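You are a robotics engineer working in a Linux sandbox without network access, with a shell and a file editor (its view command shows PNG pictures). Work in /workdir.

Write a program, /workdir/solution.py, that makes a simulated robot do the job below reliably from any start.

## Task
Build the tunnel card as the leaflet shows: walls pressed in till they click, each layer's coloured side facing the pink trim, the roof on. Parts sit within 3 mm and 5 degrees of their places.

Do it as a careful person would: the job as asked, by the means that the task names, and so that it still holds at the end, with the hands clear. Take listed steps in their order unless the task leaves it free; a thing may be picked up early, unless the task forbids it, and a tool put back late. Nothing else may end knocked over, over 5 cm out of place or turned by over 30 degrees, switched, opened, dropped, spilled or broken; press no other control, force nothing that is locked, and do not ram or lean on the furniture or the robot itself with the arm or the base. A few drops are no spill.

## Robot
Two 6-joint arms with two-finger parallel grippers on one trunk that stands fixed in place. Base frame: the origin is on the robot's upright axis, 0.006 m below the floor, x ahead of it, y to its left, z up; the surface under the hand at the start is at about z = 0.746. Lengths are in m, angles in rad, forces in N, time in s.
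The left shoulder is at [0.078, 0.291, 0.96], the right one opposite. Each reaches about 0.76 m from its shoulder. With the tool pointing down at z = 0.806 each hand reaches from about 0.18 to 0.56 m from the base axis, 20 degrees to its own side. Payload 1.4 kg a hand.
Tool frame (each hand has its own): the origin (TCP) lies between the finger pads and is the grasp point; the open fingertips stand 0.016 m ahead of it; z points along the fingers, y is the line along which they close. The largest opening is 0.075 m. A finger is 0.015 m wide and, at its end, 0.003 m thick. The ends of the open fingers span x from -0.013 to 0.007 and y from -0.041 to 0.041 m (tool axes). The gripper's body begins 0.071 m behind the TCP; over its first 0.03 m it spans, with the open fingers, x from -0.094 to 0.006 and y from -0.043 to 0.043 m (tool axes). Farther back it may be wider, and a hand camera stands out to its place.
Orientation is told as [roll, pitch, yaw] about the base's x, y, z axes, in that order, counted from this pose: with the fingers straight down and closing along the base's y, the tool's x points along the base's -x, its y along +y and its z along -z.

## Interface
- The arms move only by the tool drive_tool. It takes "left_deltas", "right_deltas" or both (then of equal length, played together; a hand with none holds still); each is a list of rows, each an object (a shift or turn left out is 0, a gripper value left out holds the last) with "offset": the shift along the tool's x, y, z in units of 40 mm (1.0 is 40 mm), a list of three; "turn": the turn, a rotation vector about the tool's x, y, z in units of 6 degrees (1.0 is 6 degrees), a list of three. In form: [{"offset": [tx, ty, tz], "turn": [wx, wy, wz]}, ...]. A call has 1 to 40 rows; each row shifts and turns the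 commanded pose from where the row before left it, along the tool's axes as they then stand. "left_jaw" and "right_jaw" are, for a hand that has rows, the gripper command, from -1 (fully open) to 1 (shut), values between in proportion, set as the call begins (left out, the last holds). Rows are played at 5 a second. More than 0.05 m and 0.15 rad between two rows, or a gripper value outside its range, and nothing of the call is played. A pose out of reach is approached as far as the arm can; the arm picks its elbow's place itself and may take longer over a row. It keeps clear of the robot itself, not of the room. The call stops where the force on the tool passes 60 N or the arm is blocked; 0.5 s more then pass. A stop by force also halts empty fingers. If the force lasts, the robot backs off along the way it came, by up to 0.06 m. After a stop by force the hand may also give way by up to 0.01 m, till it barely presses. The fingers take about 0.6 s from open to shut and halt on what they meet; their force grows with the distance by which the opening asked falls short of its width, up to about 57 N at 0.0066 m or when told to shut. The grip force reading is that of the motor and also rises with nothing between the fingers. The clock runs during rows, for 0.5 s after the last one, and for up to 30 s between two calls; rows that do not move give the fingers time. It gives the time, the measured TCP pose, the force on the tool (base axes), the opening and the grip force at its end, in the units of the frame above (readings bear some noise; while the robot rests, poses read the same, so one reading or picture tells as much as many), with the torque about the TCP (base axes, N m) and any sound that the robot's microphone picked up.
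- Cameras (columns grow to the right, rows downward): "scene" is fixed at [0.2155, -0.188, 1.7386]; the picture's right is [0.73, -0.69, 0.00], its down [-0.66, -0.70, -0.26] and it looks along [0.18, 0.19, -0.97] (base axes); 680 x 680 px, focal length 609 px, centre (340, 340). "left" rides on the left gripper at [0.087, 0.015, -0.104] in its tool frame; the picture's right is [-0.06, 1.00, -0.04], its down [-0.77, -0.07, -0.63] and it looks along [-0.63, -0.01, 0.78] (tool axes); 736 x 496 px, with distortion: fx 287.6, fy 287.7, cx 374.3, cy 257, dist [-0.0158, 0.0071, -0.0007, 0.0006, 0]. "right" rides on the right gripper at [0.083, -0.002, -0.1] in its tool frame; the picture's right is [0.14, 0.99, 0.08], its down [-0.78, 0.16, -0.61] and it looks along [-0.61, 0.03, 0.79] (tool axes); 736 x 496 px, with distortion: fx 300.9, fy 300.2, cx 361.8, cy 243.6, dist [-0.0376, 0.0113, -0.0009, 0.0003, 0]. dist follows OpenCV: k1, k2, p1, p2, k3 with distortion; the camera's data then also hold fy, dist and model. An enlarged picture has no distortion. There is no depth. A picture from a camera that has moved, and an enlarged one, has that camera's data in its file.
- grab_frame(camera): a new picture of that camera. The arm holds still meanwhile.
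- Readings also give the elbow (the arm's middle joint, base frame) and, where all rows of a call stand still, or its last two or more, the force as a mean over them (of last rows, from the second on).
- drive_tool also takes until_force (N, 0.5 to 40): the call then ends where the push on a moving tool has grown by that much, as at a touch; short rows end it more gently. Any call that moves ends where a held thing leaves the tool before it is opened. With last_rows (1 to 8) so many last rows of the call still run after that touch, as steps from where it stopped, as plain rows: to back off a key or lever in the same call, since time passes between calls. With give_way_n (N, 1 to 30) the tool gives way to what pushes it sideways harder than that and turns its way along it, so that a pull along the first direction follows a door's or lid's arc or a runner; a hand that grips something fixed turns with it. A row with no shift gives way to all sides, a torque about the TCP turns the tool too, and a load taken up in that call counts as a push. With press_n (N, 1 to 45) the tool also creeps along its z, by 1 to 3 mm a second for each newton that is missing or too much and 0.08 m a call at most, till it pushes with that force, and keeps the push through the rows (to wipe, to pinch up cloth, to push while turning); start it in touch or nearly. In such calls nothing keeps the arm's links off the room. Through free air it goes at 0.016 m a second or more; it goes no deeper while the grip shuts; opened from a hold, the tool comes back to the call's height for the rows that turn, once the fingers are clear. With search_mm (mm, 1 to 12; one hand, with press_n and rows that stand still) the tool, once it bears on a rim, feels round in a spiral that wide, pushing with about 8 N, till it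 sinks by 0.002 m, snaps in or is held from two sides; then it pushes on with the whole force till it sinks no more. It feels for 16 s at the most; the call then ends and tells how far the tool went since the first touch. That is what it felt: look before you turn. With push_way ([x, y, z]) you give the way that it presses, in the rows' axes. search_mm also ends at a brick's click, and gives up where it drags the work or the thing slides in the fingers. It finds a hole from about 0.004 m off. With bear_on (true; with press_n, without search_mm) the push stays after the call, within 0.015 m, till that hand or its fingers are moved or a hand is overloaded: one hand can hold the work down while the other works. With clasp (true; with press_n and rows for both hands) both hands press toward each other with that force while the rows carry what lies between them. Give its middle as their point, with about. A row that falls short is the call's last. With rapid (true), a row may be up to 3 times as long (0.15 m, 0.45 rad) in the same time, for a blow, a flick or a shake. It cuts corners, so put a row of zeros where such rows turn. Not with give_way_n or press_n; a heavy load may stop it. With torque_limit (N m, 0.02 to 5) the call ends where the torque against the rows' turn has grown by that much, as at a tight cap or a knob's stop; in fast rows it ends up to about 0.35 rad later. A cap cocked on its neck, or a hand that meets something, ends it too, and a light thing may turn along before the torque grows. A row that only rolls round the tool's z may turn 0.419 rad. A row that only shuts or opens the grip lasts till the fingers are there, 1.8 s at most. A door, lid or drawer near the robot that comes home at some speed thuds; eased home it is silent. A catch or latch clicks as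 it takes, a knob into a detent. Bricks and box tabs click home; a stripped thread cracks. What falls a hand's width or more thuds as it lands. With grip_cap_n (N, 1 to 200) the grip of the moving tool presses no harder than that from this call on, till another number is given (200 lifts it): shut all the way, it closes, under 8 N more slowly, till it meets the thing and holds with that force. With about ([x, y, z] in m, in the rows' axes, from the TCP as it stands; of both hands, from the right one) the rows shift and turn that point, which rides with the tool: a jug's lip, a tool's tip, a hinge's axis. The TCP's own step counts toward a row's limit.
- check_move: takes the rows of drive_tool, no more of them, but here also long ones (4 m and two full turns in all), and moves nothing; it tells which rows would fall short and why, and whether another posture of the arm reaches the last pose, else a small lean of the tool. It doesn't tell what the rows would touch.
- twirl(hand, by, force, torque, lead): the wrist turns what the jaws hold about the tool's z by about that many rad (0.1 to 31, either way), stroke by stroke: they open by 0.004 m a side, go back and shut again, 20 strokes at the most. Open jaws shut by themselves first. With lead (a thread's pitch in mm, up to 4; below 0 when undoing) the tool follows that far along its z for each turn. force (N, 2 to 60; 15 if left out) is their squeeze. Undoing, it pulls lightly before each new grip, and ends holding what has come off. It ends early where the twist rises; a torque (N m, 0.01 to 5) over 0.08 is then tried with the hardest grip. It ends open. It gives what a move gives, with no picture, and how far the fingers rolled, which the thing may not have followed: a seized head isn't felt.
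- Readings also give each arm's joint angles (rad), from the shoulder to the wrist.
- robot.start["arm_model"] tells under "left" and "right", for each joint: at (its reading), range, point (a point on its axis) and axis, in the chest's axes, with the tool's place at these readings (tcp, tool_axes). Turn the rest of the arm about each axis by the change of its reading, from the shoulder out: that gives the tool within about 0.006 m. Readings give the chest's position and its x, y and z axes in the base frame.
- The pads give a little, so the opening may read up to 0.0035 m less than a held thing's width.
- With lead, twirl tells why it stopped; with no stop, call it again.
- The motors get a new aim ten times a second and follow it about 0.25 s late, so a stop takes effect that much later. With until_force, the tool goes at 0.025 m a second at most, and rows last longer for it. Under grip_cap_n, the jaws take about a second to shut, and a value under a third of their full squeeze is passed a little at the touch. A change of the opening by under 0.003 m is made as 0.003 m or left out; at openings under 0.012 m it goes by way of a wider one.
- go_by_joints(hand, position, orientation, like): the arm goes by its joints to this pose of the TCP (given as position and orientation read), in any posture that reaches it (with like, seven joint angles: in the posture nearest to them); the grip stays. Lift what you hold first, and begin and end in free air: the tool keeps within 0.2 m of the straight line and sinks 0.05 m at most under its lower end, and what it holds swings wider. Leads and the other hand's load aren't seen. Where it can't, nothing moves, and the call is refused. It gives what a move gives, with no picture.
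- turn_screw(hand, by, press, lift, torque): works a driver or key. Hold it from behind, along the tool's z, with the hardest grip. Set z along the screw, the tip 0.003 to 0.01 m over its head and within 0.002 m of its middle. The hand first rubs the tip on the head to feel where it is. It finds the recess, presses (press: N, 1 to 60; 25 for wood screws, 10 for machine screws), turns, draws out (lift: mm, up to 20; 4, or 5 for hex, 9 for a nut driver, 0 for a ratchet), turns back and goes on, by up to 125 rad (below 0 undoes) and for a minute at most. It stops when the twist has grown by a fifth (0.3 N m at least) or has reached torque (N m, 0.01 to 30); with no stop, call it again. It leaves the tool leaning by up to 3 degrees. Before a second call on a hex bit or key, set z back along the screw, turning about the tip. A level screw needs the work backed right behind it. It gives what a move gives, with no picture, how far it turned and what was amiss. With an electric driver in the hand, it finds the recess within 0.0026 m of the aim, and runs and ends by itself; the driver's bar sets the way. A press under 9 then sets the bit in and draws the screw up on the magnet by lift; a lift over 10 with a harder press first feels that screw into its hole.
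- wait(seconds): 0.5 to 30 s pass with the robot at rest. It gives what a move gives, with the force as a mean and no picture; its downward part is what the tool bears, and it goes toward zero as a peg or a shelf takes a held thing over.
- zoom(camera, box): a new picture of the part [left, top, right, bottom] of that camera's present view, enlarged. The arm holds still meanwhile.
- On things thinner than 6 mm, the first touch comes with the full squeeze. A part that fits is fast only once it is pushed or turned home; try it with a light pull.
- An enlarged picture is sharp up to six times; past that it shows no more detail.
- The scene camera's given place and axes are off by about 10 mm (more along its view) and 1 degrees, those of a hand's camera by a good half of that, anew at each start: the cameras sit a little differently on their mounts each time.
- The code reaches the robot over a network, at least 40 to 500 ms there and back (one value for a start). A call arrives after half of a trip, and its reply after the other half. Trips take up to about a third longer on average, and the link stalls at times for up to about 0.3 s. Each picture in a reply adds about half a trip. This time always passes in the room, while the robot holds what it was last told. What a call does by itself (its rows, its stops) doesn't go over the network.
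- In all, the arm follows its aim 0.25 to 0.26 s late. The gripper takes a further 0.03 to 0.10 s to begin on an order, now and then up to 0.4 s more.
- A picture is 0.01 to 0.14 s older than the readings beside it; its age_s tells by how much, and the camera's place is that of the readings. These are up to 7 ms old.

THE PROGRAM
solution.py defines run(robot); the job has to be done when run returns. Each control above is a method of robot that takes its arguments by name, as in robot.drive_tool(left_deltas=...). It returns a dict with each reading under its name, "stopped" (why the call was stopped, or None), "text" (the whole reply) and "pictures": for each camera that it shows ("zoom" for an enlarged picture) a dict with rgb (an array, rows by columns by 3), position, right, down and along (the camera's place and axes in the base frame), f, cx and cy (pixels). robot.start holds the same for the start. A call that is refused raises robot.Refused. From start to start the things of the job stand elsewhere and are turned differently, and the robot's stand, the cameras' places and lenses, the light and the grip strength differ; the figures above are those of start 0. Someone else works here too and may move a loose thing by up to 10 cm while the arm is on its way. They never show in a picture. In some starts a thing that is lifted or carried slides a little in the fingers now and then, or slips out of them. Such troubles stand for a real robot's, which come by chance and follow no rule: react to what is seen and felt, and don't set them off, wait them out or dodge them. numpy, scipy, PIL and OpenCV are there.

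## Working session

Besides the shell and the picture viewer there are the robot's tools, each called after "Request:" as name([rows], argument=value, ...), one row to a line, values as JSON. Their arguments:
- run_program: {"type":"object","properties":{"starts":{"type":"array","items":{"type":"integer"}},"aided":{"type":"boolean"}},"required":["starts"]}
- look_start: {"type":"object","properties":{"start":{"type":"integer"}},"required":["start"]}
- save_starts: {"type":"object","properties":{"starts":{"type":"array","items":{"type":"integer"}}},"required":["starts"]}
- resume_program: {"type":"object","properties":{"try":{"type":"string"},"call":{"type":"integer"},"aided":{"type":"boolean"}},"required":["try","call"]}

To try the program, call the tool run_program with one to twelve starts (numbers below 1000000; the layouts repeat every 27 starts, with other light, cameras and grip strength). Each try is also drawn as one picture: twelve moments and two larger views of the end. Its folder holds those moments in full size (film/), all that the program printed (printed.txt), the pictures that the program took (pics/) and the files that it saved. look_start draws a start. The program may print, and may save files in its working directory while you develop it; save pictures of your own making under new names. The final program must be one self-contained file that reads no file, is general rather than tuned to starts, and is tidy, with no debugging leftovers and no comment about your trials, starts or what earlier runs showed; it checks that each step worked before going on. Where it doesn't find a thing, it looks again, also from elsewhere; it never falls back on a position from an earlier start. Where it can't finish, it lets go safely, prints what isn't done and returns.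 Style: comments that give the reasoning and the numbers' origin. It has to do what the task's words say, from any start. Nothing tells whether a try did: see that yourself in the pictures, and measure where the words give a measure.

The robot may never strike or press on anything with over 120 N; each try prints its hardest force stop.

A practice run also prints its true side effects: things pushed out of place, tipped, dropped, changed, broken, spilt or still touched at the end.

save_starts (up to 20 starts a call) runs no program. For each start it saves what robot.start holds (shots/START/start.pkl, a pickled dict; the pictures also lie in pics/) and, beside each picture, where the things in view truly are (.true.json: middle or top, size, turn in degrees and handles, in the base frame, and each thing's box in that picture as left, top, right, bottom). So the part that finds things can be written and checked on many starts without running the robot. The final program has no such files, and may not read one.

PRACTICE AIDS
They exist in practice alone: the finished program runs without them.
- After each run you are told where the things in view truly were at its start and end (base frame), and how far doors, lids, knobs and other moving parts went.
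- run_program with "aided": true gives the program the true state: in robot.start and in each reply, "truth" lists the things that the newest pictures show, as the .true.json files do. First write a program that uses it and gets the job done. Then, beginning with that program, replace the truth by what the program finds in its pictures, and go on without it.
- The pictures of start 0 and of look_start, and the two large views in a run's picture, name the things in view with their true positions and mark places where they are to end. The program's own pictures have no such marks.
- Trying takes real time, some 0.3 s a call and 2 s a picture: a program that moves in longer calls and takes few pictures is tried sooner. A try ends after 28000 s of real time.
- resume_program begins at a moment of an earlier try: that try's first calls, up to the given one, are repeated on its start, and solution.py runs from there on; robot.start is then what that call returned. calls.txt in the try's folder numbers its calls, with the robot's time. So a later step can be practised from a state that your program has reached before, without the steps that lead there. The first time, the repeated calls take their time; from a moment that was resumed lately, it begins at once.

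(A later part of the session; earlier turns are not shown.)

```bash
cd /workdir && cat src/a_base.py src/b_shapes.py src/c_kit.py src/d_vision.py
```

```text
from collections import namedtuple
from functools import lru_cache
from itertools import permutations, product

import cv2
import numpy as np
from scipy.linalg import block_diag
from scipy.spatial.distance import cdist
from scipy.spatial.transform import Rotation

DEG = np.pi / 180


# ---------------------------------------------------------------------------------------------
# Poses are 4 x 4 matrices. A "step" is six numbers: a shift and a rotation vector.
# ---------------------------------------------------------------------------------------------

def pose(place=(0, 0, 0), turn=(0, 0, 0)):
    """The pose with this origin, turned by a rotation vector or matrix."""
    T = np.eye(4)
    T[:3, :3] = turn if np.ndim(turn) == 2 else cv2.Rodrigues(np.array(turn, float))[0]
    T[:3, 3] = place
    return T


def inverse(T):
    return pose(-T[:3, :3].T @ T[:3, 3], T[:3, :3].T)


def stepped(T, step):
    """T after a step that is given in its own axes."""
    return T @ pose(step[:3], step[3:])


def step_between(A, B):
    D = inverse(A) @ B
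    return np.r_[D[:3, 3], Rotation.from_matrix(D[:3, :3]).as_rotvec()]


def motion(frame, point):
    """The matrix that turns a small step of a frame into shift and turn of a point riding on it."""
    R = frame[:3, :3]
    return np.block([[R, np.cross(R.T, point - frame[:3, 3]).T], [np.zeros((3, 3)), R]])


def between(A, B, pace):
    """Poses on the straight way from A to B, B included; 4 mrad count as one millimetre."""
    step = step_between(A, B)
    count = int(max(np.linalg.norm(step[:3]), 250 * np.linalg.norm(step[3:])) / pace) + 1
    return [stepped(A, step * (i + 1) / count) for i in range(count)]


def scaled(T, factor):
    return pose(T[:3, 3] * factor, T[:3, :3])


def shifted(T, by):
    return pose(T[:3, 3] + by, T[:3, :3])


def turned(T, by):
    return pose(T[:3, 3], pose(turn=by)[:3, :3] @ T[:3, :3])


def carry(T, points):
    return np.asarray(points) @ T[:3, :3].T + T[:3, 3]


def unit(v):
    return v / np.maximum(np.linalg.norm(v, axis=-1, keepdims=True), 1e-12)


class Shape:
    """A rigid part as its sharp edges (to match with pictures) and boxes (what it hides)."""

    def __init__(self):
        self.edges, self.boxes = [], []

    def edge(self, a, b, side_a, side_b, line=False):
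        """An edge with the normals of the two faces that meet in it; or a printed thin line.
        The last column is, for one of many parallel edges, how far along x the next one lies."""
        self.edges.append(np.r_[a, b, side_a, side_b, line, 0])

    def prism(self, outline, low, high, axis=2, ends=(0, 1), sides=True):
        """Edges of an outline (anticlockwise round material) drawn out along an axis."""
        def lift(p, h):
            return np.roll([p[0], p[1], h], axis + 1)
        outline = np.array(outline, float)
        run = unit(np.roll(outline, -1, 0) - outline)
        out = [lift((d[1], -d[0]), 0) for d in run]
        for i, (p, q) in enumerate(zip(outline, np.roll(outline, -1, 0))):
            for end in ends:
                h = (low, high)[end]
                self.edge(lift(p, h), lift(q, h), out[i], lift((0, 0), 2 * end - 1))
            if sides and out[i] @ out[i - 1] < 0.75:
                self.edge(lift(p, low), lift(p, high), out[i], out[i - 1])

    def box(self, x, y, dx, dy, low, high):
        self.boxes.append([x - dx / 2, y - dy / 2, low, x + dx / 2, y + dy / 2, high])

    def done(self):
        self.edges, self.boxes = np.array(self.edges), np.array(self.boxes)
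        # Points on the edges of the box round it, to keep it clear of things when it is carried.
        self.low, self.high = self.edges[:, :3].min(0), self.edges[:, :3].max(0)
        marks = [np.linspace(a, b, int((b - a) / 8) + 2) for a, b in zip(self.low, self.high)]
        grid = np.stack(np.meshgrid(*marks), -1).reshape(-1, 3)
        self.hull = grid[((grid == self.low) | (grid == self.high)).sum(1) >= 2]
        return self


def oblong(x, y, dx, dy):
    return np.array([[-1, -1], [1, -1], [1, 1], [-1, 1]]) * [dx / 2, dy / 2] + [x, y]


UP = np.array([0.0, 0.0, 1.0])


# ---------------------------------------------------------------------------------------------
# The kit, as measured in close-up pictures. Board axes: the origin is the middle of the blue
# top, x points away from the pink trim, y to the robot's left, z up. Kits differ in size but
# not in proportion, so lengths on the board are in the kit's own millimetres (a grid square
# is 20); how long these are is found from the arms' motion.
# ---------------------------------------------------------------------------------------------

BASE_TOP, SLOT_FLOOR, SLOT_X, SLOT_Y = 12, 4, 10, 63      # slots of 51 x 13 for walls of 50 x 12
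WALL_HEIGHT, GROOVE_PITCH = 105, 9.8                      # grooves 3.9 wide for layers 3 thick
LAYER_WIDTH, LAYER_HEIGHT = 121, 90
ROOF_POCKET = 6                                           # how far the roof sinks over the walls
# The leaflet's order, from the rearmost groove forward: name, window and the colour of the band
# along the top of the front (red, green, blue).
LAYERS = [("orange", None, (183, 115, 93)), ("purple", "frame", (90, 66, 136)),
          ("teal", "frame", (32, 94, 99)), ("pink", "frame", (154, 62, 101)),
          ("cream", "oval", (152, 147, 143))]
LAYER_STANDS = [(-85, 190), (0, 190), (90, 190), (-80, -190), (5, -190)]
WALL_STANDS = [(20, 315), (-40, -315)]
ROOF_STAND = (95, -220, 8)
TABLE = -8


def board_shape():
    """The board with its grid and the stands for the parts."""
    s = Shape()
    s.prism(oblong(0, 0, 299.4, 719.6), TABLE, 0, ends=(1,), sides=False)
    for x in range(-140, 141, 20):
        s.edge((x, -350, 0), (x, 350, 0), UP, UP, line=True)
    for y in range(-350, 351, 20):
        s.edge((-140, y, 0), (140, y, 0), UP, UP, line=True)
    blocks = [(*c, 10, 20) for stand in LAYER_STANDS for c in oblong(*stand, 14, 76)]
    blocks += [(*c, 20, 10) for stand in WALL_STANDS for c in oblong(*stand, 27, 23)]
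    for block in blocks:
        s.prism(oblong(*block), 0, 17.6, ends=(1,))
        s.box(*block, 0, 18)
    for y in (-40, 40):
        s.box(ROOF_STAND[0], ROOF_STAND[1] + y, 60, 8, 0, 8)
    return s.done()


def base_shape():
    """A plate with two slots; as it is laid out, its axes are those of the board."""
    s = Shape()
    s.prism(oblong(2, 0, 84, 156), 0, BASE_TOP)
    s.edge((-23.7, -70, BASE_TOP), (-23.7, 70, BASE_TOP), UP, UP)      # the trim's straight side
    s.box(2, 0, 84, 156, 0, SLOT_FLOOR)
    for piece in ((2, 0, 84, 113), (2, 73.75, 84, 8.5), (2, -73.75, 84, 8.5),
                  (-27.75, 0, 24.5, 156), (39.75, 0, 8.5, 156)):
        s.box(*piece, 0, BASE_TOP)
    for y in (-SLOT_Y, SLOT_Y):
        for top in (SLOT_FLOOR, BASE_TOP):
            s.prism(oblong(SLOT_X, y, 51, 13)[::-1], 0, top, ends=(1,), sides=False)
    return s.done()


def wall_shape():
    """Five grooves in either face; the origin is in the middle of its foot."""
    s = Shape()
    face = [(-25, -6)]
    for x in np.arange(-2, 3) * GROOVE_PITCH:
        face += [(x - 1.93, -6), (x - 1.93, -2), (x + 1.93, -2), (x + 1.93, -6)]
    face = np.array(face + [(25, -6)])
    s.prism(np.r_[face, -face], 0, WALL_HEIGHT)
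    for edge in s.edges:
        edge[13] = 3.9 * (edge[2] != edge[5] and abs(edge[0]) < 24)
    s.box(0, 0, 50, 4, 0, WALL_HEIGHT)
    for a, b in zip(face[0::4, 0], face[1::4, 0]):
        s.box((a + b) / 2, 0, b - a, 12, 0, WALL_HEIGHT)
    return s.done()


def layer_shape(window):
    """The coloured side faces -x; the origin is in the middle of its foot."""
    s = Shape()
    y, z = LAYER_WIDTH / 2, LAYER_HEIGHT
    s.prism([(2.5 - y, 0), (y - 2.5, 0), (y, 2.5), (y, z), (-y, z), (-y, 2.5)], -1.47, 1.47, axis=0)
    s.box(0, 0, 2.94, LAYER_WIDTH, 0, z)
    if window == "oval":
        t = -np.arange(32) * np.pi / 16
        s.prism(np.c_[47 * np.cos(t), 46 + 32 * np.sin(t)], -1.47, 1.47, axis=0)
    if window == "frame":
        for x in (-1.47, 1.47):
            for a, b in (((-44, 77), (44, 77)), ((-50.5, 50), (-50.5, 70)), ((50.5, 50), (50.5, 70))):
                s.edge((x, *a), (x, *b), (x, 0, 0), (x, 0, 0))
    return s.done()


def hanging(pinch):
    """How a layer bends that hangs by this point. Once it has been strained it stays bent by some
    degrees, each side by itself; the numbers are the likely bends 70 mm from the fingers."""
    sizes = {(1, 0): 1, (0, 1): 2.5, (2, 0): 2, (1, 1): 2, (0, 2): 2,
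             (3, 0): 1, (2, 1): 1.5, (1, 2): 1.5, (0, 3): 1}
    return lambda y, z: [size * ((y - pinch[1]) / 70) ** i * ((z - pinch[2]) / 70) ** j
                         for (i, j), size in sizes.items()]


def slotted(y, z):
    """The same for a layer in its grooves: mostly it bows between them."""
    u, v = y / 60, z / 45 - 1
    bows = [1.2, 1.2 * v, u, u * v, 0.5 * v * v]
    return [(1 - u * u) * bow for bow in bows] + [0.5 * v * v, 0.7 * u * v]


def roof_shape():
    """A frame round a window; the origin is in the middle of its underside."""
    s = Shape()
    s.prism(oblong(0, 0, 59, 150), 0, 12)
    window = np.array([(20.8, 47), (20.8, -47), (17.8, -50), (-17.8, -50)])
    s.prism(np.r_[window, -window], 0, 12, sides=False)
    for side in (-1, 1):
        s.box(side * 25.15, 0, 8.7, 150, 0, 12)
        s.box(0, side * 62.5, 59, 25, 0, 12)
    return s.done()


def finger_shape(opening):
    """The fingers' outline as their own camera sees it (tool axes, true millimetres)."""
    s = Shape()
    outline = np.array([(5.8, 22.8, -47.8), (5.6, 21.5, -44), (5.7, 8.6, -13.5), (5.5, 7.5, -10.3),
                        (5.5, 2.9, 15.5), (6, 1.8, 16.2), (4.7, 0, 16.5), (-5.2, 0, 16.5),
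                        (-16.2, 0, 4.7), (-26.1, 0.6, -6.3), (-50, 2.1, -33)])
    for side in (-1, 1):
        line = (outline + [0, opening / 2, 0]) * [1, side, 1]
        for a, b in zip(line, line[1:]):
            s.edge(a, b, (1, 0, 0), (1, 0, 0))
    return s.done()


# ---------------------------------------------------------------------------------------------
# Seeing. The parts' edges are laid over the pictures and the poses of parts and cameras are
# adjusted till they agree. The board is the reference, so no reading of the arms enters.
# ---------------------------------------------------------------------------------------------

WIDE, NARROW = (9, 6, 4, 2.5, 1.5), (4, 2.5, 1.5)       # how far (px) edges are sought, in turn


def best(results):
    return max(results, key=lambda result: result[0])


def rigid(y, z):
    """Lists, for each way in which a body bends, how far (mm) it takes a point along x."""
    return []


class Body:
    """Something with a pose on the board, and with what is expected of that pose."""

    def __init__(self, T, shape=None, name=""):
        self.shape, self.name = shape, name
        self.expect(T, 5, 3)

    def expect(self, T, mm, degrees, pivot=np.eye(4), bends=rigid):
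        """Start from T, which may be off by so much along and about the body's own axes, or
        those of a pivot on it. The slack's columns are these six steps and the likely bends."""
        self.T = self.expected = T
        self.bends, self.bend = bends, np.zeros(len(bends(0, 0)))
        sizes = np.r_[np.broadcast_to(mm, 3), np.broadcast_to(degrees, 3) * DEG]
        self.slack = block_diag(motion(pivot, np.zeros(3)) * sizes, np.eye(len(self.bend)))

    def bending(self, points):
        return np.reshape(self.bends(*points.T[1:]), (len(self.bend), len(points))).T

    def bent(self, points):
        return points + np.outer(self.bending(points) @ self.bend, (1, 0, 0))


class View(Body):
    """A picture, freed of its distortion, and its camera's pose (x right, y down, z ahead)."""

    def __init__(self, T, data):
        super().__init__(T)
        rgb, self.f = data["rgb"], np.array([data["f"], data.get("fy", data["f"])])
        self.centre = np.array([data["cx"], data["cy"]]) - 0.5      # counted from pixel middles
        self.size = np.array(rgb.shape[1::-1])
        self.usable = np.zeros(rgb.shape[:2], np.uint8)
        self.usable[4:-4, 4:-4] = 1
        if data.get("dist") is not None:
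            K = np.diag([*self.f, 1.0])
            K[:2, 2] = self.centre
            u, v = cv2.initUndistortRectifyMap(K, np.array(data["dist"], float), None, K,
                                               tuple(self.size), cv2.CV_32F)
            rgb = cv2.remap(rgb, u, v, cv2.INTER_CUBIC, borderMode=cv2.BORDER_REPLICATE)
            self.usable &= cv2.remap(self.usable, u, v, cv2.INTER_NEAREST)
        self.rgb = cv2.GaussianBlur(rgb.astype(np.float32), (0, 0), 0.6)
        self.edge_maps, self.sure = {}, False       # sure: the board has been made out in it
        self.src = data.get("src")  # DEV

    def project(self, p):
        return p[..., :2] / np.maximum(p[..., 2:], 5) * self.f + self.centre

    def pixel(self, uv):
        """Row and column; what lies outside falls on the rim, which is never usable."""
        uv = np.clip(uv + 0.5, 0, self.size - 1).astype(np.intp)
        return uv[..., 1], uv[..., 0]

    def cover(self, centres, radii):
        """Leave out where these balls are seen: the robot is in the way there."""
        centres = carry(inverse(self.T), centres)
        ahead = centres[:, 2] > radii + 15
        centres, radii = centres[ahead], radii[ahead]
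        sizes = self.f[0] * (radii + 2) * np.linalg.norm(centres, axis=1) / centres[:, 2] ** 2
        for (u, v), size in zip(self.project(centres), sizes):
            cv2.circle(self.usable, (int(u), int(v)), int(size), 0, -1)

    def edge_map(self, blur):
        """For eight directions, how near each pixel is to a clear edge across that direction."""
        if blur not in self.edge_maps:
            smooth = cv2.GaussianBlur(self.rgb, (0, 0), 0.8)
            gx, gy = (cv2.Sobel(smooth, cv2.CV_32F, *d, scale=1 / 8) for d in ((1, 0), (0, 1)))
            a, b = (gx * gx - gy * gy).sum(2), (2 * gx * gy).sum(2)
            power = np.hypot(a, b)
            layers = []
            for angle in np.arange(8) * np.pi / 4:
                along = np.maximum((a * np.cos(angle) + b * np.sin(angle)) / (power + 60), 0)
                near = cv2.dilate(np.float32(along ** 2 * self.usable), np.ones((blur | 1,) * 2))
                layers.append(cv2.GaussianBlur(near, (0, 0), blur / 2))
            layers = np.stack(layers, 2)
            self.edge_maps[blur] = (layers - 0.5 * layers.mean(2, keepdims=True)) \
                * self.usable[..., None]
        return self.edge_maps[blur]


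def hidden(points, eye, bodies):
    """Which points (board axes) have one of the bodies between them and the eye."""
    ray = unit(eye - points)
    result = np.zeros(len(points), bool)
    for body in bodies:
        p = carry(inverse(body.T), points)[:, None]
        d = 1 / (ray @ body.T[:3, :3] + 1e-9)[:, None]
        a = (body.shape.boxes[:, :3] + 0.05 - p) * d
        b = (body.shape.boxes[:, 3:] - 0.05 - p) * d
        enter, leave = np.minimum(a, b).max(2), np.maximum(a, b).min(2)
        short = enter < np.linalg.norm(eye - points, axis=1)[:, None]
        result |= ((enter < leave) & (leave > 0) & short).any(1)
    return result


def edge_points(body, view, bodies, gap=7):
    """Points every few pixels on the body's visible edges: place in the body's axes, the
    edge's normal in the picture, and the edge's number."""
    e = body.shape.edges
    M = inverse(view.T) @ body.T
    eye = inverse(M)[:3, 3]
    run = e[:, 3:6] - e[:, :3]
    length = np.linalg.norm(run, axis=1)
    # Points are laid densely in space and then thinned to even gaps in the picture.
    count = np.ceil(length / np.clip(length / 40, 0.6, 2.5)).astype(int)
    which = np.repeat(np.arange(len(e)), count)
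    first = np.cumsum(count) - count
    dp = (run / count[:, None])[which]
    p = e[which, :3] + dp * (np.arange(len(which)) - first[which] + 0.5)[:, None]
    pc = carry(M, p)
    uv = view.project(pc)
    duv = view.project(carry(M, p + dp / 2)) - view.project(carry(M, p - dp / 2))
    pixels = np.minimum(np.linalg.norm(duv, axis=1), 50)
    gone = np.cumsum(pixels)
    gone -= (gone - pixels)[first][which]
    left = gone[first + count - 1][which] - gone
    gaps = gap * (1 + 1.5 * e[which, 12:].any(1))
    keep = np.floor((gone - left) / 2 / gaps) > np.floor(((gone - left) / 2 - pixels) / gaps)
    keep &= (np.minimum(gone - pixels / 2, left + pixels / 2) > 1.5) & (pc[:, 2] > 20)
    keep &= view.usable[view.pixel(uv)] > 0
    p, uv, normal, which = p[keep], uv[keep], unit(duv[keep, ::-1] * [1, -1]), which[keep]
    sight = unit(eye - p)
    keep = np.maximum((sight * e[which, 6:9]).sum(1), (sight * e[which, 9:12]).sum(1)) > 0.03
    apart = view.project(carry(M, p + e[which, 13:] * [1, 0, 0])) - uv
    keep &= (e[which, 13] == 0) | (np.abs((apart * normal).sum(1)) > 2)
    keep[keep] = ~hidden(carry(body.T, p[keep]), view.T[:3, 3], bodies)
    return p[keep], normal[keep], which[keep]


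def find_edges(view, uv, normal, line, reach):
    """How far along its normal the picture's edge lies from each point, and how clear it is."""
    s = np.arange(-reach - 4, reach + 4.1, 0.5)
    along = normal[:, ::-1] * [-1, 1]
    profile = 0
    for side in (-1.3, 0, 1.3):
        at = uv + along * side * (1 + line[:, None])
        at = np.float32(at[:, None] + normal[:, None] * s[:, None])
        profile += cv2.remap(view.rgb, at[..., 0], at[..., 1], cv2.INTER_CUBIC,
                             borderMode=cv2.BORDER_REPLICATE) / 3
    # An edge is a step in colour; a grid line is brighter than both its sides.
    step = np.linalg.norm(profile[:, 6:-2] - profile[:, 2:-6], axis=2) / 2
    grey = profile.mean(2)
    ridge = 2 * (grey[:, 4:-4] - (grey[:, :-8] + grey[:, 8:]) / 2)
    ridge = np.where(np.abs(grey[:, :-8] - grey[:, 8:]) < 20, ridge, 0)
    strength, s = np.where(line[:, None] > 0, ridge, step), s[5:-5]
    before, here, after = strength[:, :-2], strength[:, 1:-1], strength[:, 2:]
    clear = np.maximum(here, 0) ** 2 / (here ** 2 + 8 ** 2)
    merit = (here >= before) * (here > after) * clear * np.maximum(here, 0) ** 0.3
    peak = np.arange(len(uv)), (merit * np.exp(-(s / reach) ** 2)).argmax(1)
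    before, here, after = before[peak], here[peak], after[peak]
    shift = s[peak[1]] + 0.25 * (after - before) / np.maximum(2 * here - before - after, 1e-3)
    return shift, clear[peak] * (merit[peak] > 0)


def slopes(body, view, points):
    """Where these points lie in the picture, and how far (px) a step of the body or of the
    camera moves them across their edges."""
    p, normal = body.bent(points[0]), points[1]
    M = inverse(view.T) @ body.T
    pc = carry(M, p)
    g = normal * view.f / pc[:, 2:]
    g = np.c_[g, -(g * pc[:, :2]).sum(1) / pc[:, 2]]
    gb = g @ M[:3, :3]
    return (view.project(pc), np.c_[gb, np.cross(p, gb), gb[:, :1] * body.bending(p)],
            -np.c_[g, np.cross(pc, g)])


def importance(by_body, slack):
    """Weights for edge points, larger for the few that alone fix some direction of the pose."""
    J = by_body @ slack
    leverage = (J @ np.linalg.inv(J.T @ J + 100 * np.eye(len(slack))) * J).sum(1)
    return 0.5 + 0.5 * leverage * len(J) / (leverage.sum() + 1e-9)


def fit(views, bodies, matched, free, reaches=(6, 4, 2.5, 1.5)):
    """Adjust the poses of the free bodies and views till the edges of the matched bodies lie
    on those in the pictures. Gives, for each matched body, the share of its edges found."""
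    ends = np.cumsum([len(b.slack) for b in free])
    slot = {b: slice(end - len(b.slack), end) for b, end in zip(free, ends)}
    hold = block_diag(*(np.linalg.inv(b.slack @ b.slack.T) for b in free))
    for reach in reaches:
        groups = [(b, v, edge_points(b, v, bodies)) for b in matched for v in views]
        groups = [group for group in groups if len(group[2][0])]
        if not groups:
            return dict.fromkeys([*matched, "all"], 0.0)
        for _ in range(2):
            columns, own = [], {b: [b.slack[:0]] for b in matched}
            for body, view, points in groups:
                uv, by_body, by_view = slopes(body, view, points)
                line = body.shape.edges[points[2], 12]
                rows = np.zeros((len(uv), len(hold)))
                for thing, change in ((body, by_body), (view, by_view)):
                    if thing in slot:
                        rows[:, slot[thing]] = change
                columns.append((rows, np.where(line, -1, matched.index(body)),
                                *find_edges(view, uv, points[1], line, reach)))
                own[body].append(by_body[line == 0])
            J, owner, shift, clear = map(np.concatenate, zip(*columns))
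            back = np.concatenate([np.r_[step_between(b.T, b.expected), -b.bend] for b in free])
            step = np.zeros(len(hold))
            # Far-off matches lose their say. Neighbouring points err alike, so each one is
            # counted as good to a pixel only.
            for width in np.array([1, 0.7, 0.5, 0.4, 0.4]) * reach:
                weight = clear / (1 + ((shift - J @ step) / width) ** 2) ** 2
                step = np.linalg.solve(J.T @ (J * weight[:, None]) + hold,
                                       J.T @ (weight * shift) + hold @ back)
            for body in free:
                body.T = stepped(body.T, step[slot[body]][:6])
                body.bend = body.bend + step[slot[body]][6:]
    found = (np.abs(shift - J @ step) < 1) & (clear > 0.3)
    shares = {"all": found[owner >= 0].sum() / ((owner >= 0).sum() + 20)}
    for i, body in enumerate(matched):
        weight = importance(np.vstack(own[body]), body.slack)
        shares[body] = weight @ found[owner == i] / (weight.sum() + 5)
    return shares


def colours(view):
    """Hue (degrees) and saturation (0 to 1) of each pixel."""
    hsv = cv2.cvtColor(cv2.GaussianBlur(view.rgb, (0, 0), 1) + 4, cv2.COLOR_RGB2HSV)
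    return hsv[..., 0], hsv[..., 1]


def place_by_colour(view, bodies, mm, degrees, random):
    """A first rough pose of a camera that may be far off: try many poses of the board, keep
    those that lay its blue top and pink trim best on these colours, and narrow in on them."""
    hue, saturation = colours(view)
    blue = (np.abs(hue - 224) < 24) * np.clip((saturation - 0.17) / 0.1, 0, 1)
    pink = (np.abs((hue + 20) % 360 - 180) > 155) * np.clip((saturation - 0.25) / 0.15, 0, 1)
    maps = np.float32(np.dstack([2 * blue - 1, 2 * pink - 1]) * view.usable[..., None])
    x, y = (g.ravel() for g in np.meshgrid(np.arange(-175, 176, 17.5), np.arange(-385, 386, 17.5)))
    on_board = (np.abs(x) < 150) & (np.abs(y) < 360)
    on_base = (np.abs(x - 2) < 42) & (np.abs(y) < 78)
    tops = np.r_[bodies[0].shape.boxes, bodies[1].shape.boxes]
    tops = np.c_[(tops[:, :2] + tops[:, 3:5]) / 2, tops[:, 5]]
    trim = [(-31, y, 12) for y in range(-63, 64, 7)]
    points = np.r_[np.c_[x, y, 12 * on_base], tops, trim]
    # The base, the holders and the trim are small but they alone fix the board's long axis.
    weight = np.r_[np.where(on_base, -3, 2 * on_board - 1), [-2] * len(tops), [3] * len(trim)]
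    channel = np.r_[[0] * (len(x) + len(tops)), [1] * len(trim)]
    start, mean = inverse(view.T), np.zeros(6)
    spread = np.diag(np.r_[np.broadcast_to(mm, 3), np.broadcast_to(degrees, 3) * DEG] ** 2)
    for blur in (9, 7, 5, 4, 3, 3, 2, 2, 2, 1.5, 1.5, 1.5):
        seen = ~hidden(points, view.T[:3, 3], bodies)
        steps = random.multivariate_normal(mean, spread, 3000 if blur > 6 else 700)
        turns = start[:3, :3] @ Rotation.from_rotvec(steps[:, 3:]).as_matrix()
        p = points[seen] @ turns.transpose(0, 2, 1) + carry(start, steps[:, :3])[:, None]
        value = cv2.GaussianBlur(maps, (0, 0), blur)[(*view.pixel(view.project(p)),
                                                      channel[seen])]
        good = steps[np.argsort(value @ weight[seen])[-40:]]
        spread = 1.5 * np.cov(good.T) + 0.2 * np.outer(good.mean(0) - mean, good.mean(0) - mean)
        mean = good.mean(0)
        view.T = inverse(stepped(start, mean))


def edge_scores(body, views, bodies, poses, blur, bends=np.zeros((1, 0)), most=140):
    """How well the body's edges, as now visible, would lie on edges at each of these poses."""
    total, count = np.zeros(len(poses)), 20
    for view in views:
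        points = edge_points(body, view, bodies, gap=4)
        weight = np.cumsum(importance(slopes(body, view, points)[1], body.slack))
        chosen = np.searchsorted(weight, np.arange(0, len(weight) - 0.5, max(len(weight) / most, 1)))
        p, normal = points[0][chosen], points[1][chosen]
        way = np.rint(np.arctan2(normal[:, 1], normal[:, 0]) / np.pi * 8).astype(int) % 8
        M = np.float32(inverse(view.T) @ poses)
        at = np.float32(p) @ M[:, :3, :3].transpose(0, 2, 1) + M[:, None, :3, 3]
        if bends.size:
            at += np.float32(bends @ body.bending(p).T)[..., None] * M[:, None, :3, 0]
        total += view.edge_map(blur)[(*view.pixel(view.project(at)), way)].sum(1)
        count += len(p)
    return total / count


def search(body, views, bodies, random, blurs=(8, 6, 4, 3, 2, 2)):
    """Move the body to where its edges fit best within its slack: for errors too large for fit."""
    mean, spread = np.zeros(len(body.slack)), body.slack @ body.slack.T
    body.T = body.expected
    for blur in blurs:
        steps = random.multivariate_normal(mean, spread, 1500)
        poses = np.tile(np.eye(4), (len(steps), 1, 1))
        poses[:, :3, :3] = Rotation.from_rotvec(steps[:, 3:6]).as_matrix()
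        poses[:, :3, 3] = steps[:, :3]
        score = edge_scores(body, views, bodies, body.expected @ poses, blur, steps[:, 6:])
        score -= 0.002 * (np.linalg.solve(body.slack, steps.T) ** 2).sum(0)
        good = steps[np.argsort(score)[-40:]]
        mean, spread = good.mean(0), 1.7 * np.cov(good.T)
        body.T, body.bend = stepped(body.expected, good[-1, :6]), good[-1, 6:]


def locate(body, views, bodies, random, enough=0.8, searches=2):
    """Fit a body where it is expected; if that leaves edges unexplained, search round it for a
    clearly better fit."""
    results = [(fit(views, bodies, [body], [body], NARROW)[body], body.T, body.bend)]
    for blurs in [(3, 2, 2)] + [(6, 4, 3, 2, 2)] * (searches - 1):
        if best(results)[0] < enough:
            search(body, views, bodies, random, blurs)
            found = fit(views, bodies, [body], [body], NARROW)[body]
            results.append((found - 0.01, body.T, body.bend))
    found, body.T, body.bend = best(results)
    LOG('  locate', body.name, np.array([r[0] for r in results]), SIX(body.T), SIX(inverse(body.expected) @ body.T))  # DEV
    return found


def hunt(body, views, bodies, starts, shifts):
    """Look for a body at each of these poses, moved by each of these shifts."""
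    leads, results = [], []
    for T in starts:
        body.expect(T, 3, 3)
        poses = np.tile(T, (len(shifts), 1, 1))
        poses[:, :3, 3] += shifts
        score = edge_scores(body, views, bodies, poses, 3)
        leads.append((score.max(), poses[score.argmax()]))
    for score, T in sorted(leads, key=lambda lead: -lead[0])[:5]:
        body.expect(T, 3, 3)
        results.append((fit(views, bodies, [body], [body], NARROW)[body], body.T))
        LOG('  hunt', body.name, score, results[-1][0], SIX(body.T))  # DEV
    found, body.T = best(results)
    return found


def all_round(poses, radius, degrees):
    """Starts and shifts for a hunt on level ground round these poses."""
    marks, fine = np.arange(-(radius // 50), radius // 50 + 1) * 50, np.arange(-24, 25, 3.0)
    return ([shifted(turned(T, yaw * DEG * UP), (x, y, 0))
             for T, x, y, yaw in product(poses, marks, marks, range(-degrees, degrees + 1, 6))],
            list(product(fine, fine, [0])))
```

```bash
cd /workdir && cat src/e_arm.py src/f_cell.py
```

```text
# ---------------------------------------------------------------------------------------------
# The arms. Their readings are off by degrees, so each picture of the board from a hand is also
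# used to learn where that arm truly is for given readings.
# ---------------------------------------------------------------------------------------------

class Trouble(Exception):
    """A step did not work; the state of things has to be looked at anew."""


# The chain of robot.start["arm_model"], with the upper arm upright, the forearm level and the
# tool pointing down (mm, in the arm's own plane).
SQUARE = np.array([0, 0, 90, 90, 90, 0]) * DEG
PIVOTS = np.array([(60, 0, 919), (80, 0, 960), (80, 0, 1224), (325, 0, 1284), (325, 0, 1210),
                   (325, 0, 1175)], float)
TOOL_DOWN = np.diag([-1.0, 1.0, -1.0])
UPPER_ARM, FOREARM, FOREARM_RISE = 264, np.hypot(245, 60), np.arctan2(60, 245)
# Rough places and masses (kg) of the links, and the sag (rad per N m) that their weight causes.
LINKS = np.array([(80, 0, 1090, 1.4), (210, 0, 1270, 1), (345, 0, 1240, 0.45),
                  (325, 0, 1190, 0.35), (325, 0, 1130, 0.6)])
SAG = np.array([0, 1, 0.7, 8, 13, 0]) / 1000
# How far each motor falls behind its command (rad per N m), as the readings show under load.
GIVE = np.array([3, 2.6, 2.3, 77, 85, 85]) / 1000


@lru_cache(None)
def hand_balls(opening):
    """Balls (x, y, z, radius; tool axes, true mm) that fill out the fingers and the gripper."""
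    balls = []
    for z in (15, 11, 7, 2, -4, -11, -20, -30, -40):
        r = np.interp(z, (-44, -12, 16), (21.5, 8, 2.8)) / 2
        back = np.interp(z, (-45, -35, -20, 16), (-94, -65, -43, -7))
        for x in np.linspace(back + r, 6 - r, int((6 - back) / (2 * r + 2)) + 1):
            balls += [(x, side * (opening / 2 + r), z, r) for side in (-1, 1)]
    wide = max(43, opening / 2 + 24) - 13
    balls += [(x, y, -63, 15) for x in np.linspace(-81, -7, 5) for y in np.linspace(-wide, wide, 5)]
    return np.array(balls + [(-44, 0, z, 31) for z in (-95, -120, -145)] + [(-84, 0, -88, 17)])


class Arm:
    """One arm. Tool poses that go in and out are true poses in board axes."""

    def __init__(self, cell, name):
        self.cell, self.name = cell, name
        self.side = 1 if name == "left" else -1
        self.axes = np.array([(0, 0, -self.side), (0, 1, 0), (0, 1, 0), (0, 1, 0),
                              (self.side, 0, 0), (0, 0, self.side)], float)
        self.range = np.delete(cell.robot.start["arm_model"][name]["range"], 2, 0)
        self.mount = inverse(self.reading()) @ camera_pose(cell.robot.start["pictures"][name])
        self.command = self.reading()   # the sum of all rows so far; the tool trails it
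        self.trust = 20                 # on how many readings in free air that sum rests
        # Learnt errors: of the arm's foot, the joints' zeros, their sag, and the tool.
        self.errors = np.zeros((4, 6))
        self.rest = np.zeros(6)         # what these leave unexplained in the latest picture
        self.held = self.grip = None    # a part, and its pose in the tool's axes as last seen

    # ----- geometry

    def chain(self, q):
        """The tool's pose (robot's base frame, mm) and each link's motion for joint angles."""
        T, links = pose((0, 300 * self.side, 0)), []
        for pivot, axis, angle in zip(PIVOTS, self.axes, q - SQUARE):
            R = cv2.Rodrigues(axis * angle)[0]
            T = T @ pose(pivot - R @ pivot, R)
            links.append(T)
        links = np.array(links)
        pivots = np.einsum("nij,nj->ni", links[:, :3, :3], PIVOTS) + links[:, :3, 3]
        axes = np.einsum("nij,nj->ni", links[:, :3, :3], self.axes)
        masses = np.einsum("nij,nj->ni", links[1:, :3, :3], LINKS[:, :3]) + links[1:, :3, 3]
        levers = masses[None] - pivots[:, None]
        turning = levers[..., 0] * axes[:, 1:2] - levers[..., 1] * axes[:, :1]
        loads = np.triu(turning, -1) @ LINKS[:, 3] * 9.81e-3
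        return T @ pose((281, 0, 1043.7), TOOL_DOWN), pivots, axes, loads

    def solve(self, T):
        """Joint angles (elbow up) for a tool pose, and the millimetres of reach to spare."""
        wrist = carry(T, (-44, 0, -166.3)) - (60, 300 * self.side, 960)
        heading = np.arctan2(wrist[1], wrist[0])
        out = np.array([np.cos(heading), np.sin(heading), 0])
        x, y, z = T[:3, :3].T
        lean, pitch = np.arcsin(z[1] * out[0] - z[0] * out[1]), np.arctan2(z @ out, -z[2])
        r, h = wrist @ out - 20 - 74 * np.sin(pitch), wrist[2] + 74 * np.cos(pitch)
        bend = (r * r + h * h - UPPER_ARM ** 2 - FOREARM ** 2) / (2 * UPPER_ARM * FOREARM)
        bend = np.arccos(np.clip(bend, -1, 1))
        lift = np.arctan2(r, h) - np.arctan2(FOREARM * np.sin(bend),
                                             UPPER_ARM + FOREARM * np.cos(bend))
        inward = -out * np.cos(pitch) - UP * np.sin(pitch)
        q = [-self.side * heading, lift, bend + FOREARM_RISE,
             np.pi - pitch - lift - bend - FOREARM_RISE, np.pi / 2 + self.side * lean,
             self.side * np.arctan2(y @ inward, x @ inward)]
        return np.array(q), UPPER_ARM + FOREARM - np.hypot(r, h)

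    def reading(self):
        state = self.cell.state
        R = Rotation.from_euler("xyz", state[self.name + "_orientation"]).as_matrix()
        return pose(np.array(state[self.name + "_position"]) * 1000, R @ TOOL_DOWN)

    def opening(self):
        return self.cell.state[self.name + "_opening"] * 1000

    def pushed(self):
        """Whether the hand rests on something. In free air, friction feigns up to 14 N sideways,
        but under 4 N upward and 0.2 N m."""
        force, torque = (self.cell.state[self.name + key] for key in ("_force", "_wrist_torque"))
        return force[2] > 6.5 or np.linalg.norm(force) > 20 or np.linalg.norm(torque) > 0.6

    def sighted(self):
        return any(arm is self for arm, _, _ in self.cell.sightings)

    def foot(self):
        """The robot's base frame as this arm has it, in board axes and true millimetres."""
        shoulder = pose((60, 300 * self.side, 960))
        return stepped(self.cell.stand @ shoulder, self.errors[0]) @ inverse(shoulder)

    def joint_errors(self, q):
        return self.errors[1] + (SAG + self.errors[2]) * self.chain(q)[3]

    def tool(self):
        """Where the tool is now."""
        q = self.solve(self.reading())[0]
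        T = self.foot() @ self.chain(q + self.joint_errors(q))[0]
        return scaled(stepped(T, self.errors[3] + self.rest), 1 / self.cell.scale)

    def limits(self):
        """The least and greatest readings: where a joint's zero is off, so are its stops."""
        low, high = self.range.T
        return np.maximum(low, low - 1.1 * self.errors[1]), np.minimum(high, high - 1.1 * self.errors[1])

    def joints_for(self, T):
        """The joint readings at which the tool is at T, and how freely the arm gets there: the
        reach to spare in mm, where a joint 0.01 rad from its limit counts as 1.5 mm."""
        T = scaled(T, self.cell.scale) @ inverse(stepped(np.eye(4), self.errors[3] + self.rest))
        q, spare = self.solve(inverse(self.foot()) @ T)
        q = q - self.joint_errors(q - self.errors[1])
        low, high = self.limits()
        return q, min(spare, 150 * np.r_[q - low, high - q].min())

    def camera(self, T=None):
        return (self.tool() if T is None else T) @ scaled(self.mount, 1 / self.cell.scale)

    def hand(self, T, opening):
        """Centres and radii of balls that fill out the hand and its camera with the tool at T."""
        # The housing's radius is 21 mm; so far from the fingertips it strays more than they do.
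        housing = carry(self.mount, (0, 0, -16))
        stalk = np.linspace((-15, 0, housing[2]), housing, 7)
        hand = np.r_[hand_balls(round(opening)), np.c_[stalk, [9] * 6 + [27]]] / self.cell.scale
        return carry(T, hand[:, :3]), hand[:, 3]

    def balls(self, T=None, opening=None):
        """The same for the whole arm; as it stands now, unless told otherwise."""
        T = self.tool() if T is None else T
        centres, radii = self.hand(T, self.opening() if opening is None else opening)
        pivots = self.chain(self.joints_for(T)[0])[1]
        limbs = np.r_[np.linspace(*pivots[1:3], 6), np.linspace(*pivots[2:4], 7), pivots[4:5]]
        return (np.r_[centres, carry(self.foot(), limbs) / self.cell.scale],
                np.r_[radii, [45] * 13, 60])

    # ----- moving

    def drive(self, steps, opening=None):
        call = {self.name + "_deltas": [{"offset": (step[:3] / 40).tolist(),
                                         "turn": (step[3:] / (6 * DEG)).tolist()} for step in steps]}
        if opening is not None:
            call[self.name + "_jaw"] = float(np.clip(1 - opening / 37.5, -1, 1))
        reply = self.cell.note(self.cell.robot.drive_tool(**call))
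        for step in steps:
            self.command = stepped(self.command, step)
        if reply["stopped"] or "out of reach" in reply["text"]:
            self.command, self.trust = self.reading(), 0
        if reply["stopped"]:
            raise Trouble(f"the {self.name} arm was {reply['stopped']}")

    def arrive(self):
        """After a move through free air, the tool lies within 6 mm and a degree of its command.
        Where the robot has cut a move short, this is how the sum of the rows is set right."""
        if self.pushed():
            raise Trouble(f"the {self.name} hand has run into something")
        lag = step_between(self.command, self.reading())
        self.trust = 1 + self.trust * (np.linalg.norm(lag * [1, 1, 1, 250, 250, 250]) < 10)
        self.command = stepped(self.command, lag / self.trust)

    def set_jaws(self, opening):
        self.drive(np.zeros((4, 6)), opening)

    def follow(self, aims, start, opening=None):
        """Drive through these poses, given as readings, counting the rows from the start pose."""
        aims = [start] + [T for A, B in zip([start] + aims, aims) for T in between(A, B, 36)]
        steps = [step_between(A, B) for A, B in zip(aims, aims[1:])]
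        for first in range(0, len(steps), 39):
            self.drive(steps[first:first + 39] + [np.zeros(6)], opening)

    def move(self, *poses, pace=30, nudge=False, opening=None):
        """Drive the tool through these poses, at so many mm a row; it ends about 2 mm off.
        A nudge adds the way from here to there to the command, and so keeps earlier corrections."""
        low, high = self.limits()
        aims = [self.chain(np.clip(self.joints_for(T)[0], low + 0.01, high - 0.01))[0]
                for A, B in zip((self.tool(), *poses), poses) for T in between(A, B, pace)]
        self.follow(aims, self.reading() if nudge else self.command, opening)

    def bear_down(self, T, point, forces):
        """With the tool stopped at T, push straight down through a point with each of these
        forces in turn. The wrist is thirty times as soft as the shoulder, so a command straight
        down would push sideways too; each joint is sent as far ahead as it will give.
        Tells how far from T the tool has got."""
        q = self.joints_for(T)[0]
        pivots, axes = self.chain(q + self.joint_errors(q))[1:3]
        levers = np.cross(axes, pivots - carry(inverse(self.foot()), point * self.cell.scale))
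        loads = np.outer(forces, levers[:, 2] / 1000)
        self.follow([self.chain(q + (GIVE + SAG) * load)[0] for load in loads], self.command)
        return np.linalg.norm((self.reading() - self.chain(q + SAG * loads[-1])[0])[:3, 3])

    def settle(self, T, within=1.3):
        """The soft joints stop short or go too far, so what is left is driven again."""
        for _ in range(4):
            step = step_between(self.tool(), T)
            if np.linalg.norm(step * [1, 1, 1, 60, 60, 60]) < within or self.pushed():
                return
            self.move(stepped(self.tool(), 0.8 * step), nudge=True)


def camera_pose(data):
    R = Rotation.from_matrix(np.c_[data["right"], data["down"], data["along"]]).as_matrix()
    return pose(np.array(data["position"]) * 1000, R)


def pointing(tilt, towards, flip=False):
    """Tool axes with the fingers tilted from straight down towards a compass direction (degrees
    from x). The camera trails below the fingers, or with flip it rides above them."""
    R = Rotation.from_euler("ZY", (towards, -tilt), degrees=True).as_matrix() @ TOOL_DOWN
    return R * [-1, -1, 1] if flip else R


class Cell:
    """The robot and what it knows of the board and the things on it."""

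    def __init__(self, robot):
        self.robot, self.state = robot, robot.start
        self.random = np.random.default_rng(0)
        # Till it is seen, the board is taken to lie in the middle of both arms' reach.
        self.stand, self.scale = inverse(pose((460, 0, 750))), 0.96
        self.arms = [Arm(self, "left"), Arm(self, "right")]
        self.board = Body(np.eye(4), board_shape(), "board")
        self.base = Body(np.eye(4), base_shape(), "base")
        self.parts, self.clicks = [], 0
        self.popped = False             # whether a wall has been heard to come unclicked
        self.drawn = False              # whether the board has been drawn nearer
        self.sightings = []             # (arm, joint readings, its camera's pose as seen)

    def note(self, reply):
        self.state = reply
        heard = reply["text"].partition("heard")[2]
        self.clicks += "snap" in heard or "click" in heard
        self.popped |= "pop" in heard
        for arm in self.arms:
            if arm.held:
                arm.held.T = arm.tool() @ arm.grip
        return reply

    def other(self, arm):
        return self.arms[arm is self.arms[0]]

    def bodies(self):
        return [self.board, self.base] + self.parts

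    def built(self):
        return [part for part in self.parts if part.placed]

    def seat(self, part):
        """Where the part is to end. Layers and roof go in at the walls' tops, which may lean."""
        T = self.base.T @ part.place
        walls = [wall for wall in self.built() if wall.kind == "wall"]
        if part.kind == "wall" or len(walls) < 2:
            return T
        left, right = (carry(inverse(self.base.T) @ wall.T, WALL_HEIGHT * UP) for wall in walls)
        x, y = (left + right)[:2] / 2 - (SLOT_X, 0)
        return stepped(T, (x, y, 0, 0, 0, (right[0] - left[0]) / (2 * SLOT_Y)))

    # ----- learning the arms' errors

    def calibrate(self):
        """Fit the board's place, the kit's size and both arms' errors to all sightings."""
        # How large each may be: the board lies level; the joints' zeros are off by degrees.
        arm_slack = [3, 3, 3, .006, .006, .006, .02, .02, .02, .05, .05, .05,
                     1e-6, .001, .001, .004, .004, 1e-6, 1, 1, 1, .005, .005, .005]
        slack = np.r_[0.05, 300, 300, 30, 0.002, 0.002, 0.3, arm_slack, arm_slack]
        noise = np.array([0.6, 0.6, 0.6, 0.003, 0.003, 0.003])
        for _ in range(2):
            J, misses = (np.array(x) / noise[:, None] for x in
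                         zip(*(self.sighting_error(*s) for s in self.sightings)))
            level = Rotation.from_matrix(self.stand[:3, :3]).as_rotvec()[:2]
            now = np.r_[self.scale - 0.96, 0, 0, self.stand[2, 3] + 750, level, 0,
                        np.ravel([arm.errors for arm in self.arms])]
            weight = np.ones(len(J))
            for _ in range(4):
                A, b = (J * weight[:, None, None]).reshape(-1, len(slack)), misses.ravel()
                step = np.linalg.solve(A.T @ J.reshape(A.shape) + np.diag(slack ** -2),
                                       A.T @ b - now / slack ** 2)
                weight = 1 / (1 + ((misses[..., 0] - J @ step) ** 2).mean(1) / 4)
            self.scale += step[0]
            self.stand = stepped(np.eye(4), step[1:7]) @ self.stand
            for arm, change in zip(self.arms, step[7:].reshape(2, 4, 6)):
                arm.errors += change

    def sighting_error(self, arm, q, camera):
        """How the modelled tool moves with each unknown, and how far it is from the seen one."""
        foot = arm.foot()
        T, pivots, axes, loads = arm.chain(q + arm.joint_errors(q))
        T, pivots, axes = stepped(foot @ T, arm.errors[3]), carry(foot, pivots), axes @ foot[:3, :3].T
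        joints = np.r_[np.cross(axes, T[:3, 3] - pivots).T, axes.T]
        own = np.c_[motion(foot @ pose((60, 300 * arm.side, 960)), T[:3, 3]),
                    joints, joints * loads, motion(T, T[:3, 3])]
        J = np.c_[np.r_[-camera[:3, 3], 0, 0, 0], motion(np.eye(4), T[:3, 3]),
                  own * (arm is self.arms[0]), own * (arm is self.arms[1])]
        step = step_between(T, scaled(camera, self.scale) @ inverse(arm.mount))
        return J, (step.reshape(2, 3) @ T[:3, :3].T).reshape(6, 1)

    def learn(self, arm, view):
        """Take in where a picture has shown the arm's camera to be."""
        q = arm.solve(arm.reading())[0]
        self.sightings = [s for s in self.sightings
                          if s[0] is not arm or np.abs(s[1] - q).max() > 0.05]
        self.sightings.append((arm, q, view.T))
        kept = self.other(arm).camera()
        self.calibrate()
        self.pin(arm, view.T)
        if self.other(arm).sighted():
            self.pin(self.other(arm), kept)

    def pin(self, arm, camera):
        arm.rest = np.zeros(6)
        seen = scaled(camera, self.scale) @ inverse(arm.mount)
        arm.rest = step_between(scaled(arm.tool(), self.scale), seen)

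    # ----- pictures

    def photograph(self, camera, T, points=None):
        """A picture from a camera that is at T; enlarged, if it need only show these points."""
        if points is None:
            view = View(T, self.robot.grab_frame(camera=camera)["pictures"][camera])
        else:
            whole = View(T, self.robot.start["pictures"][camera])
            uv = np.clip(whole.project(carry(inverse(T), points)), 0, whole.size)
            half = whole.size / 2 * np.clip(((np.ptp(uv, axis=0) + 20) / whole.size).max(), 0.2, 1)
            middle = np.clip((uv.min(0) + uv.max(0)) / 2, half, whole.size - half)
            box = [int(v) for v in (*(middle - half), *(middle + half))]
            view = View(T, self.robot.zoom(camera=camera, box=box)["pictures"]["zoom"])
        for arm in self.arms:
            view.cover(*arm.balls())
        return view

    def find_board(self, view, mm, degrees):
        """Place a camera whose pose is only roughly known. Gives the share of edges found."""
        start, results = view.T, [(0, view.T)]
        while len(results) < 7 and results[-1][0] < 0.8:
            view.T = start
            place_by_colour(view, self.bodies(), mm, degrees, self.random)
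            view.expect(view.T, 20, 5)
            found = fit([view], self.bodies(), [self.board, self.base], [view], WIDE)
            results.append((found[self.board], view.T))
        found, view.T = best(results)
        return found

    def find_parts(self, view):
        """The same for a picture that shows little of the board: by all that stands on it."""
        resting = [body for body in self.bodies() if all(body is not arm.held for arm in self.arms)]
        start, results = view.T, [(0, view.T)]
        while len(results) < 40 and results[-1][0] < 0.72:
            step = self.random.normal(size=6) * [1, 1, 1, .002, .002, .002] * min(len(results) / 3, 5)
            view.expect(stepped(start, step), 8, 1.5)
            results.append((fit([view], self.bodies(), resting, [view], WIDE)["all"], view.T))
        LOG('  by parts', np.sort([r[0] for r in results])[-8:])  # DEV
        found, view.T = best(results)
        return found

    def glance(self, arm):
        """A picture from a hand, with its camera placed by what is in it. A true fit finds over
        0.65 of the edges; one that is a grid square off, under 0.56."""
        view = self.photograph(arm.name, arm.camera())
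        if arm.sighted():
            means = (lambda: fit([view], self.bodies(), [self.board], [view])[self.board],
                     lambda: self.find_board(view, 10, 2), lambda: self.find_parts(view))
        else:
            slack = ((25, 25, 15), 3) if self.sightings else ((45, 70, 20), (3, 3, 6))
            means = (lambda: self.find_board(view, *slack),)
        for place in means:
            view.expect(arm.camera(), 2, 0.5)
            found = place()
            LOG('glance' if found > 0.62 else '  wide', arm.name, found, SIX(inverse(arm.camera()) @ view.T), self.scale)  # DEV
            if found > 0.62:
                view.sure = True
                self.learn(arm, view)
                return view
        view.T = arm.camera()
        return view

    def calibrate_mount(self, arm):
        """The camera's given place is some millimetres off; the fingers in its picture tell how."""
        view = View(np.eye(4), self.robot.grab_frame(camera=arm.name)["pictures"][arm.name])
        fingers = Body(np.eye(4), finger_shape(arm.opening()))
        fingers.expect(inverse(arm.mount), 6, 0.6)
        search(fingers, [view], [], self.random)
        found = fit([view], [], [fingers], [fingers], (4, 3, 2, 1.5))[fingers]
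        LOG('mount', arm.name, found, step_between(fingers.expected, fingers.T) / [1, 1, 1, DEG, DEG, DEG])  # DEV
        if found > 0.75:
            arm.mount = inverse(fingers.T)
        return found > 0.75

    # ----- keeping clear

    def clearance(self, arm, T, opening=None, ignore=(), beside=None, grip=None):
        """The least gap between the hand at T, with what it holds, and all else. The other arm,
        given as balls, is kept 15 mm farther off than things are."""
        centres, radii = arm.balls(T, opening)
        if grip is not None:
            part, G = grip
            hull = carry(T @ G, part.shape.hull)
            centres, radii = np.r_[centres, hull], np.r_[radii, np.zeros(len(hull))]
            ignore = (*ignore, part)
        x, z = centres[:, 0], centres[:, 2]
        # The leaflet stands at least 15 mm behind the board and leans back by over 25 degrees.
        gaps = [z - radii, (165 - x) * 0.9 + z * 0.42 - radii]
        for body in self.bodies():
            if body not in ignore:
                p, boxes = carry(inverse(body.T), centres)[:, None], body.shape.boxes
                outside = np.maximum(np.maximum(boxes[:, :3] - p, p - boxes[:, 3:]), 0)
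                gaps.append(np.sqrt((outside ** 2).sum(2).min(1)) - radii)
        if beside is not None:
            gaps.append((cdist(centres, beside[0]) - beside[1]).min(1) - radii - 15)
        return np.min(gaps)

    def travel(self, arm, goal, opening=None):
        """Move to a pose by a way that is in reach and clear of everything."""
        start, beside = arm.tool(), self.other(arm).balls()
        grip = (arm.held, arm.grip) if arm.held else None
        widths = [arm.opening()] + ([] if opening is None else [opening])

        def room(T):
            return min(self.clearance(arm, T, w, beside=beside, grip=grip) for w in widths)

        # Less than the gap asked for is kept only close to an end that itself has less.
        ends = [(T[:3, 3], room(T), arm.joints_for(T)[1]) for T in (start, goal)]

        def free(A, B, keep):
            for T in between(A, B, 10):
                need = min(keep, *(gap - 1 + keep / 100 * np.linalg.norm(T[:3, 3] - p)
                                   for p, gap, _ in ends))
                if arm.joints_for(T)[1] < min(4, *(e[2] - 1 for e in ends)) or room(T) < need:
                    return False
            return True

        for keep, way in self.ways(arm, start, goal):
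            if all(free(A, B, keep) for A, B in zip([start] + way, way + [goal])):
                LOG('travel', arm.name, keep, len(way), goal[:3, 3])  # DEV
                arm.move(*way, goal, pace=18 if arm.held else 30, opening=opening)
                return arm.arrive()
        raise Trouble(f"no free way for the {arm.name} arm")

    def ways(self, arm, start, goal):
        """The gap to keep and the poses to pass: none, then over the top, then ever wider
        detours. The wider gap allows for a part that slides down in the fingers."""
        for keep in (24, 12):
            yield keep, []
            for back, up in product((0, 40, 80), (0, 20, 45, 80, 120)):
                z = max(start[2, 3], goal[2, 3]) + up
                yield keep, [shifted(T, (-back, 0, z - T[2, 3])) for T in (start, goal)]
        q = (arm.joints_for(start)[0] + arm.joints_for(goal)[0]) / 2
        middle = scaled(arm.foot() @ arm.chain(q)[0], 1 / self.scale)
        for spread in np.linspace(0, 1, 150):
            a, b, c = self.random.normal((-30, 20 * arm.side, 50), 50, (3, 3)) * spread
            yield 12, [shifted(start, a * [0.4, 0.4, 1]), shifted(middle, 1.5 * b),
                       shifted(goal, c * [0.4, 0.4, 1])]
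```

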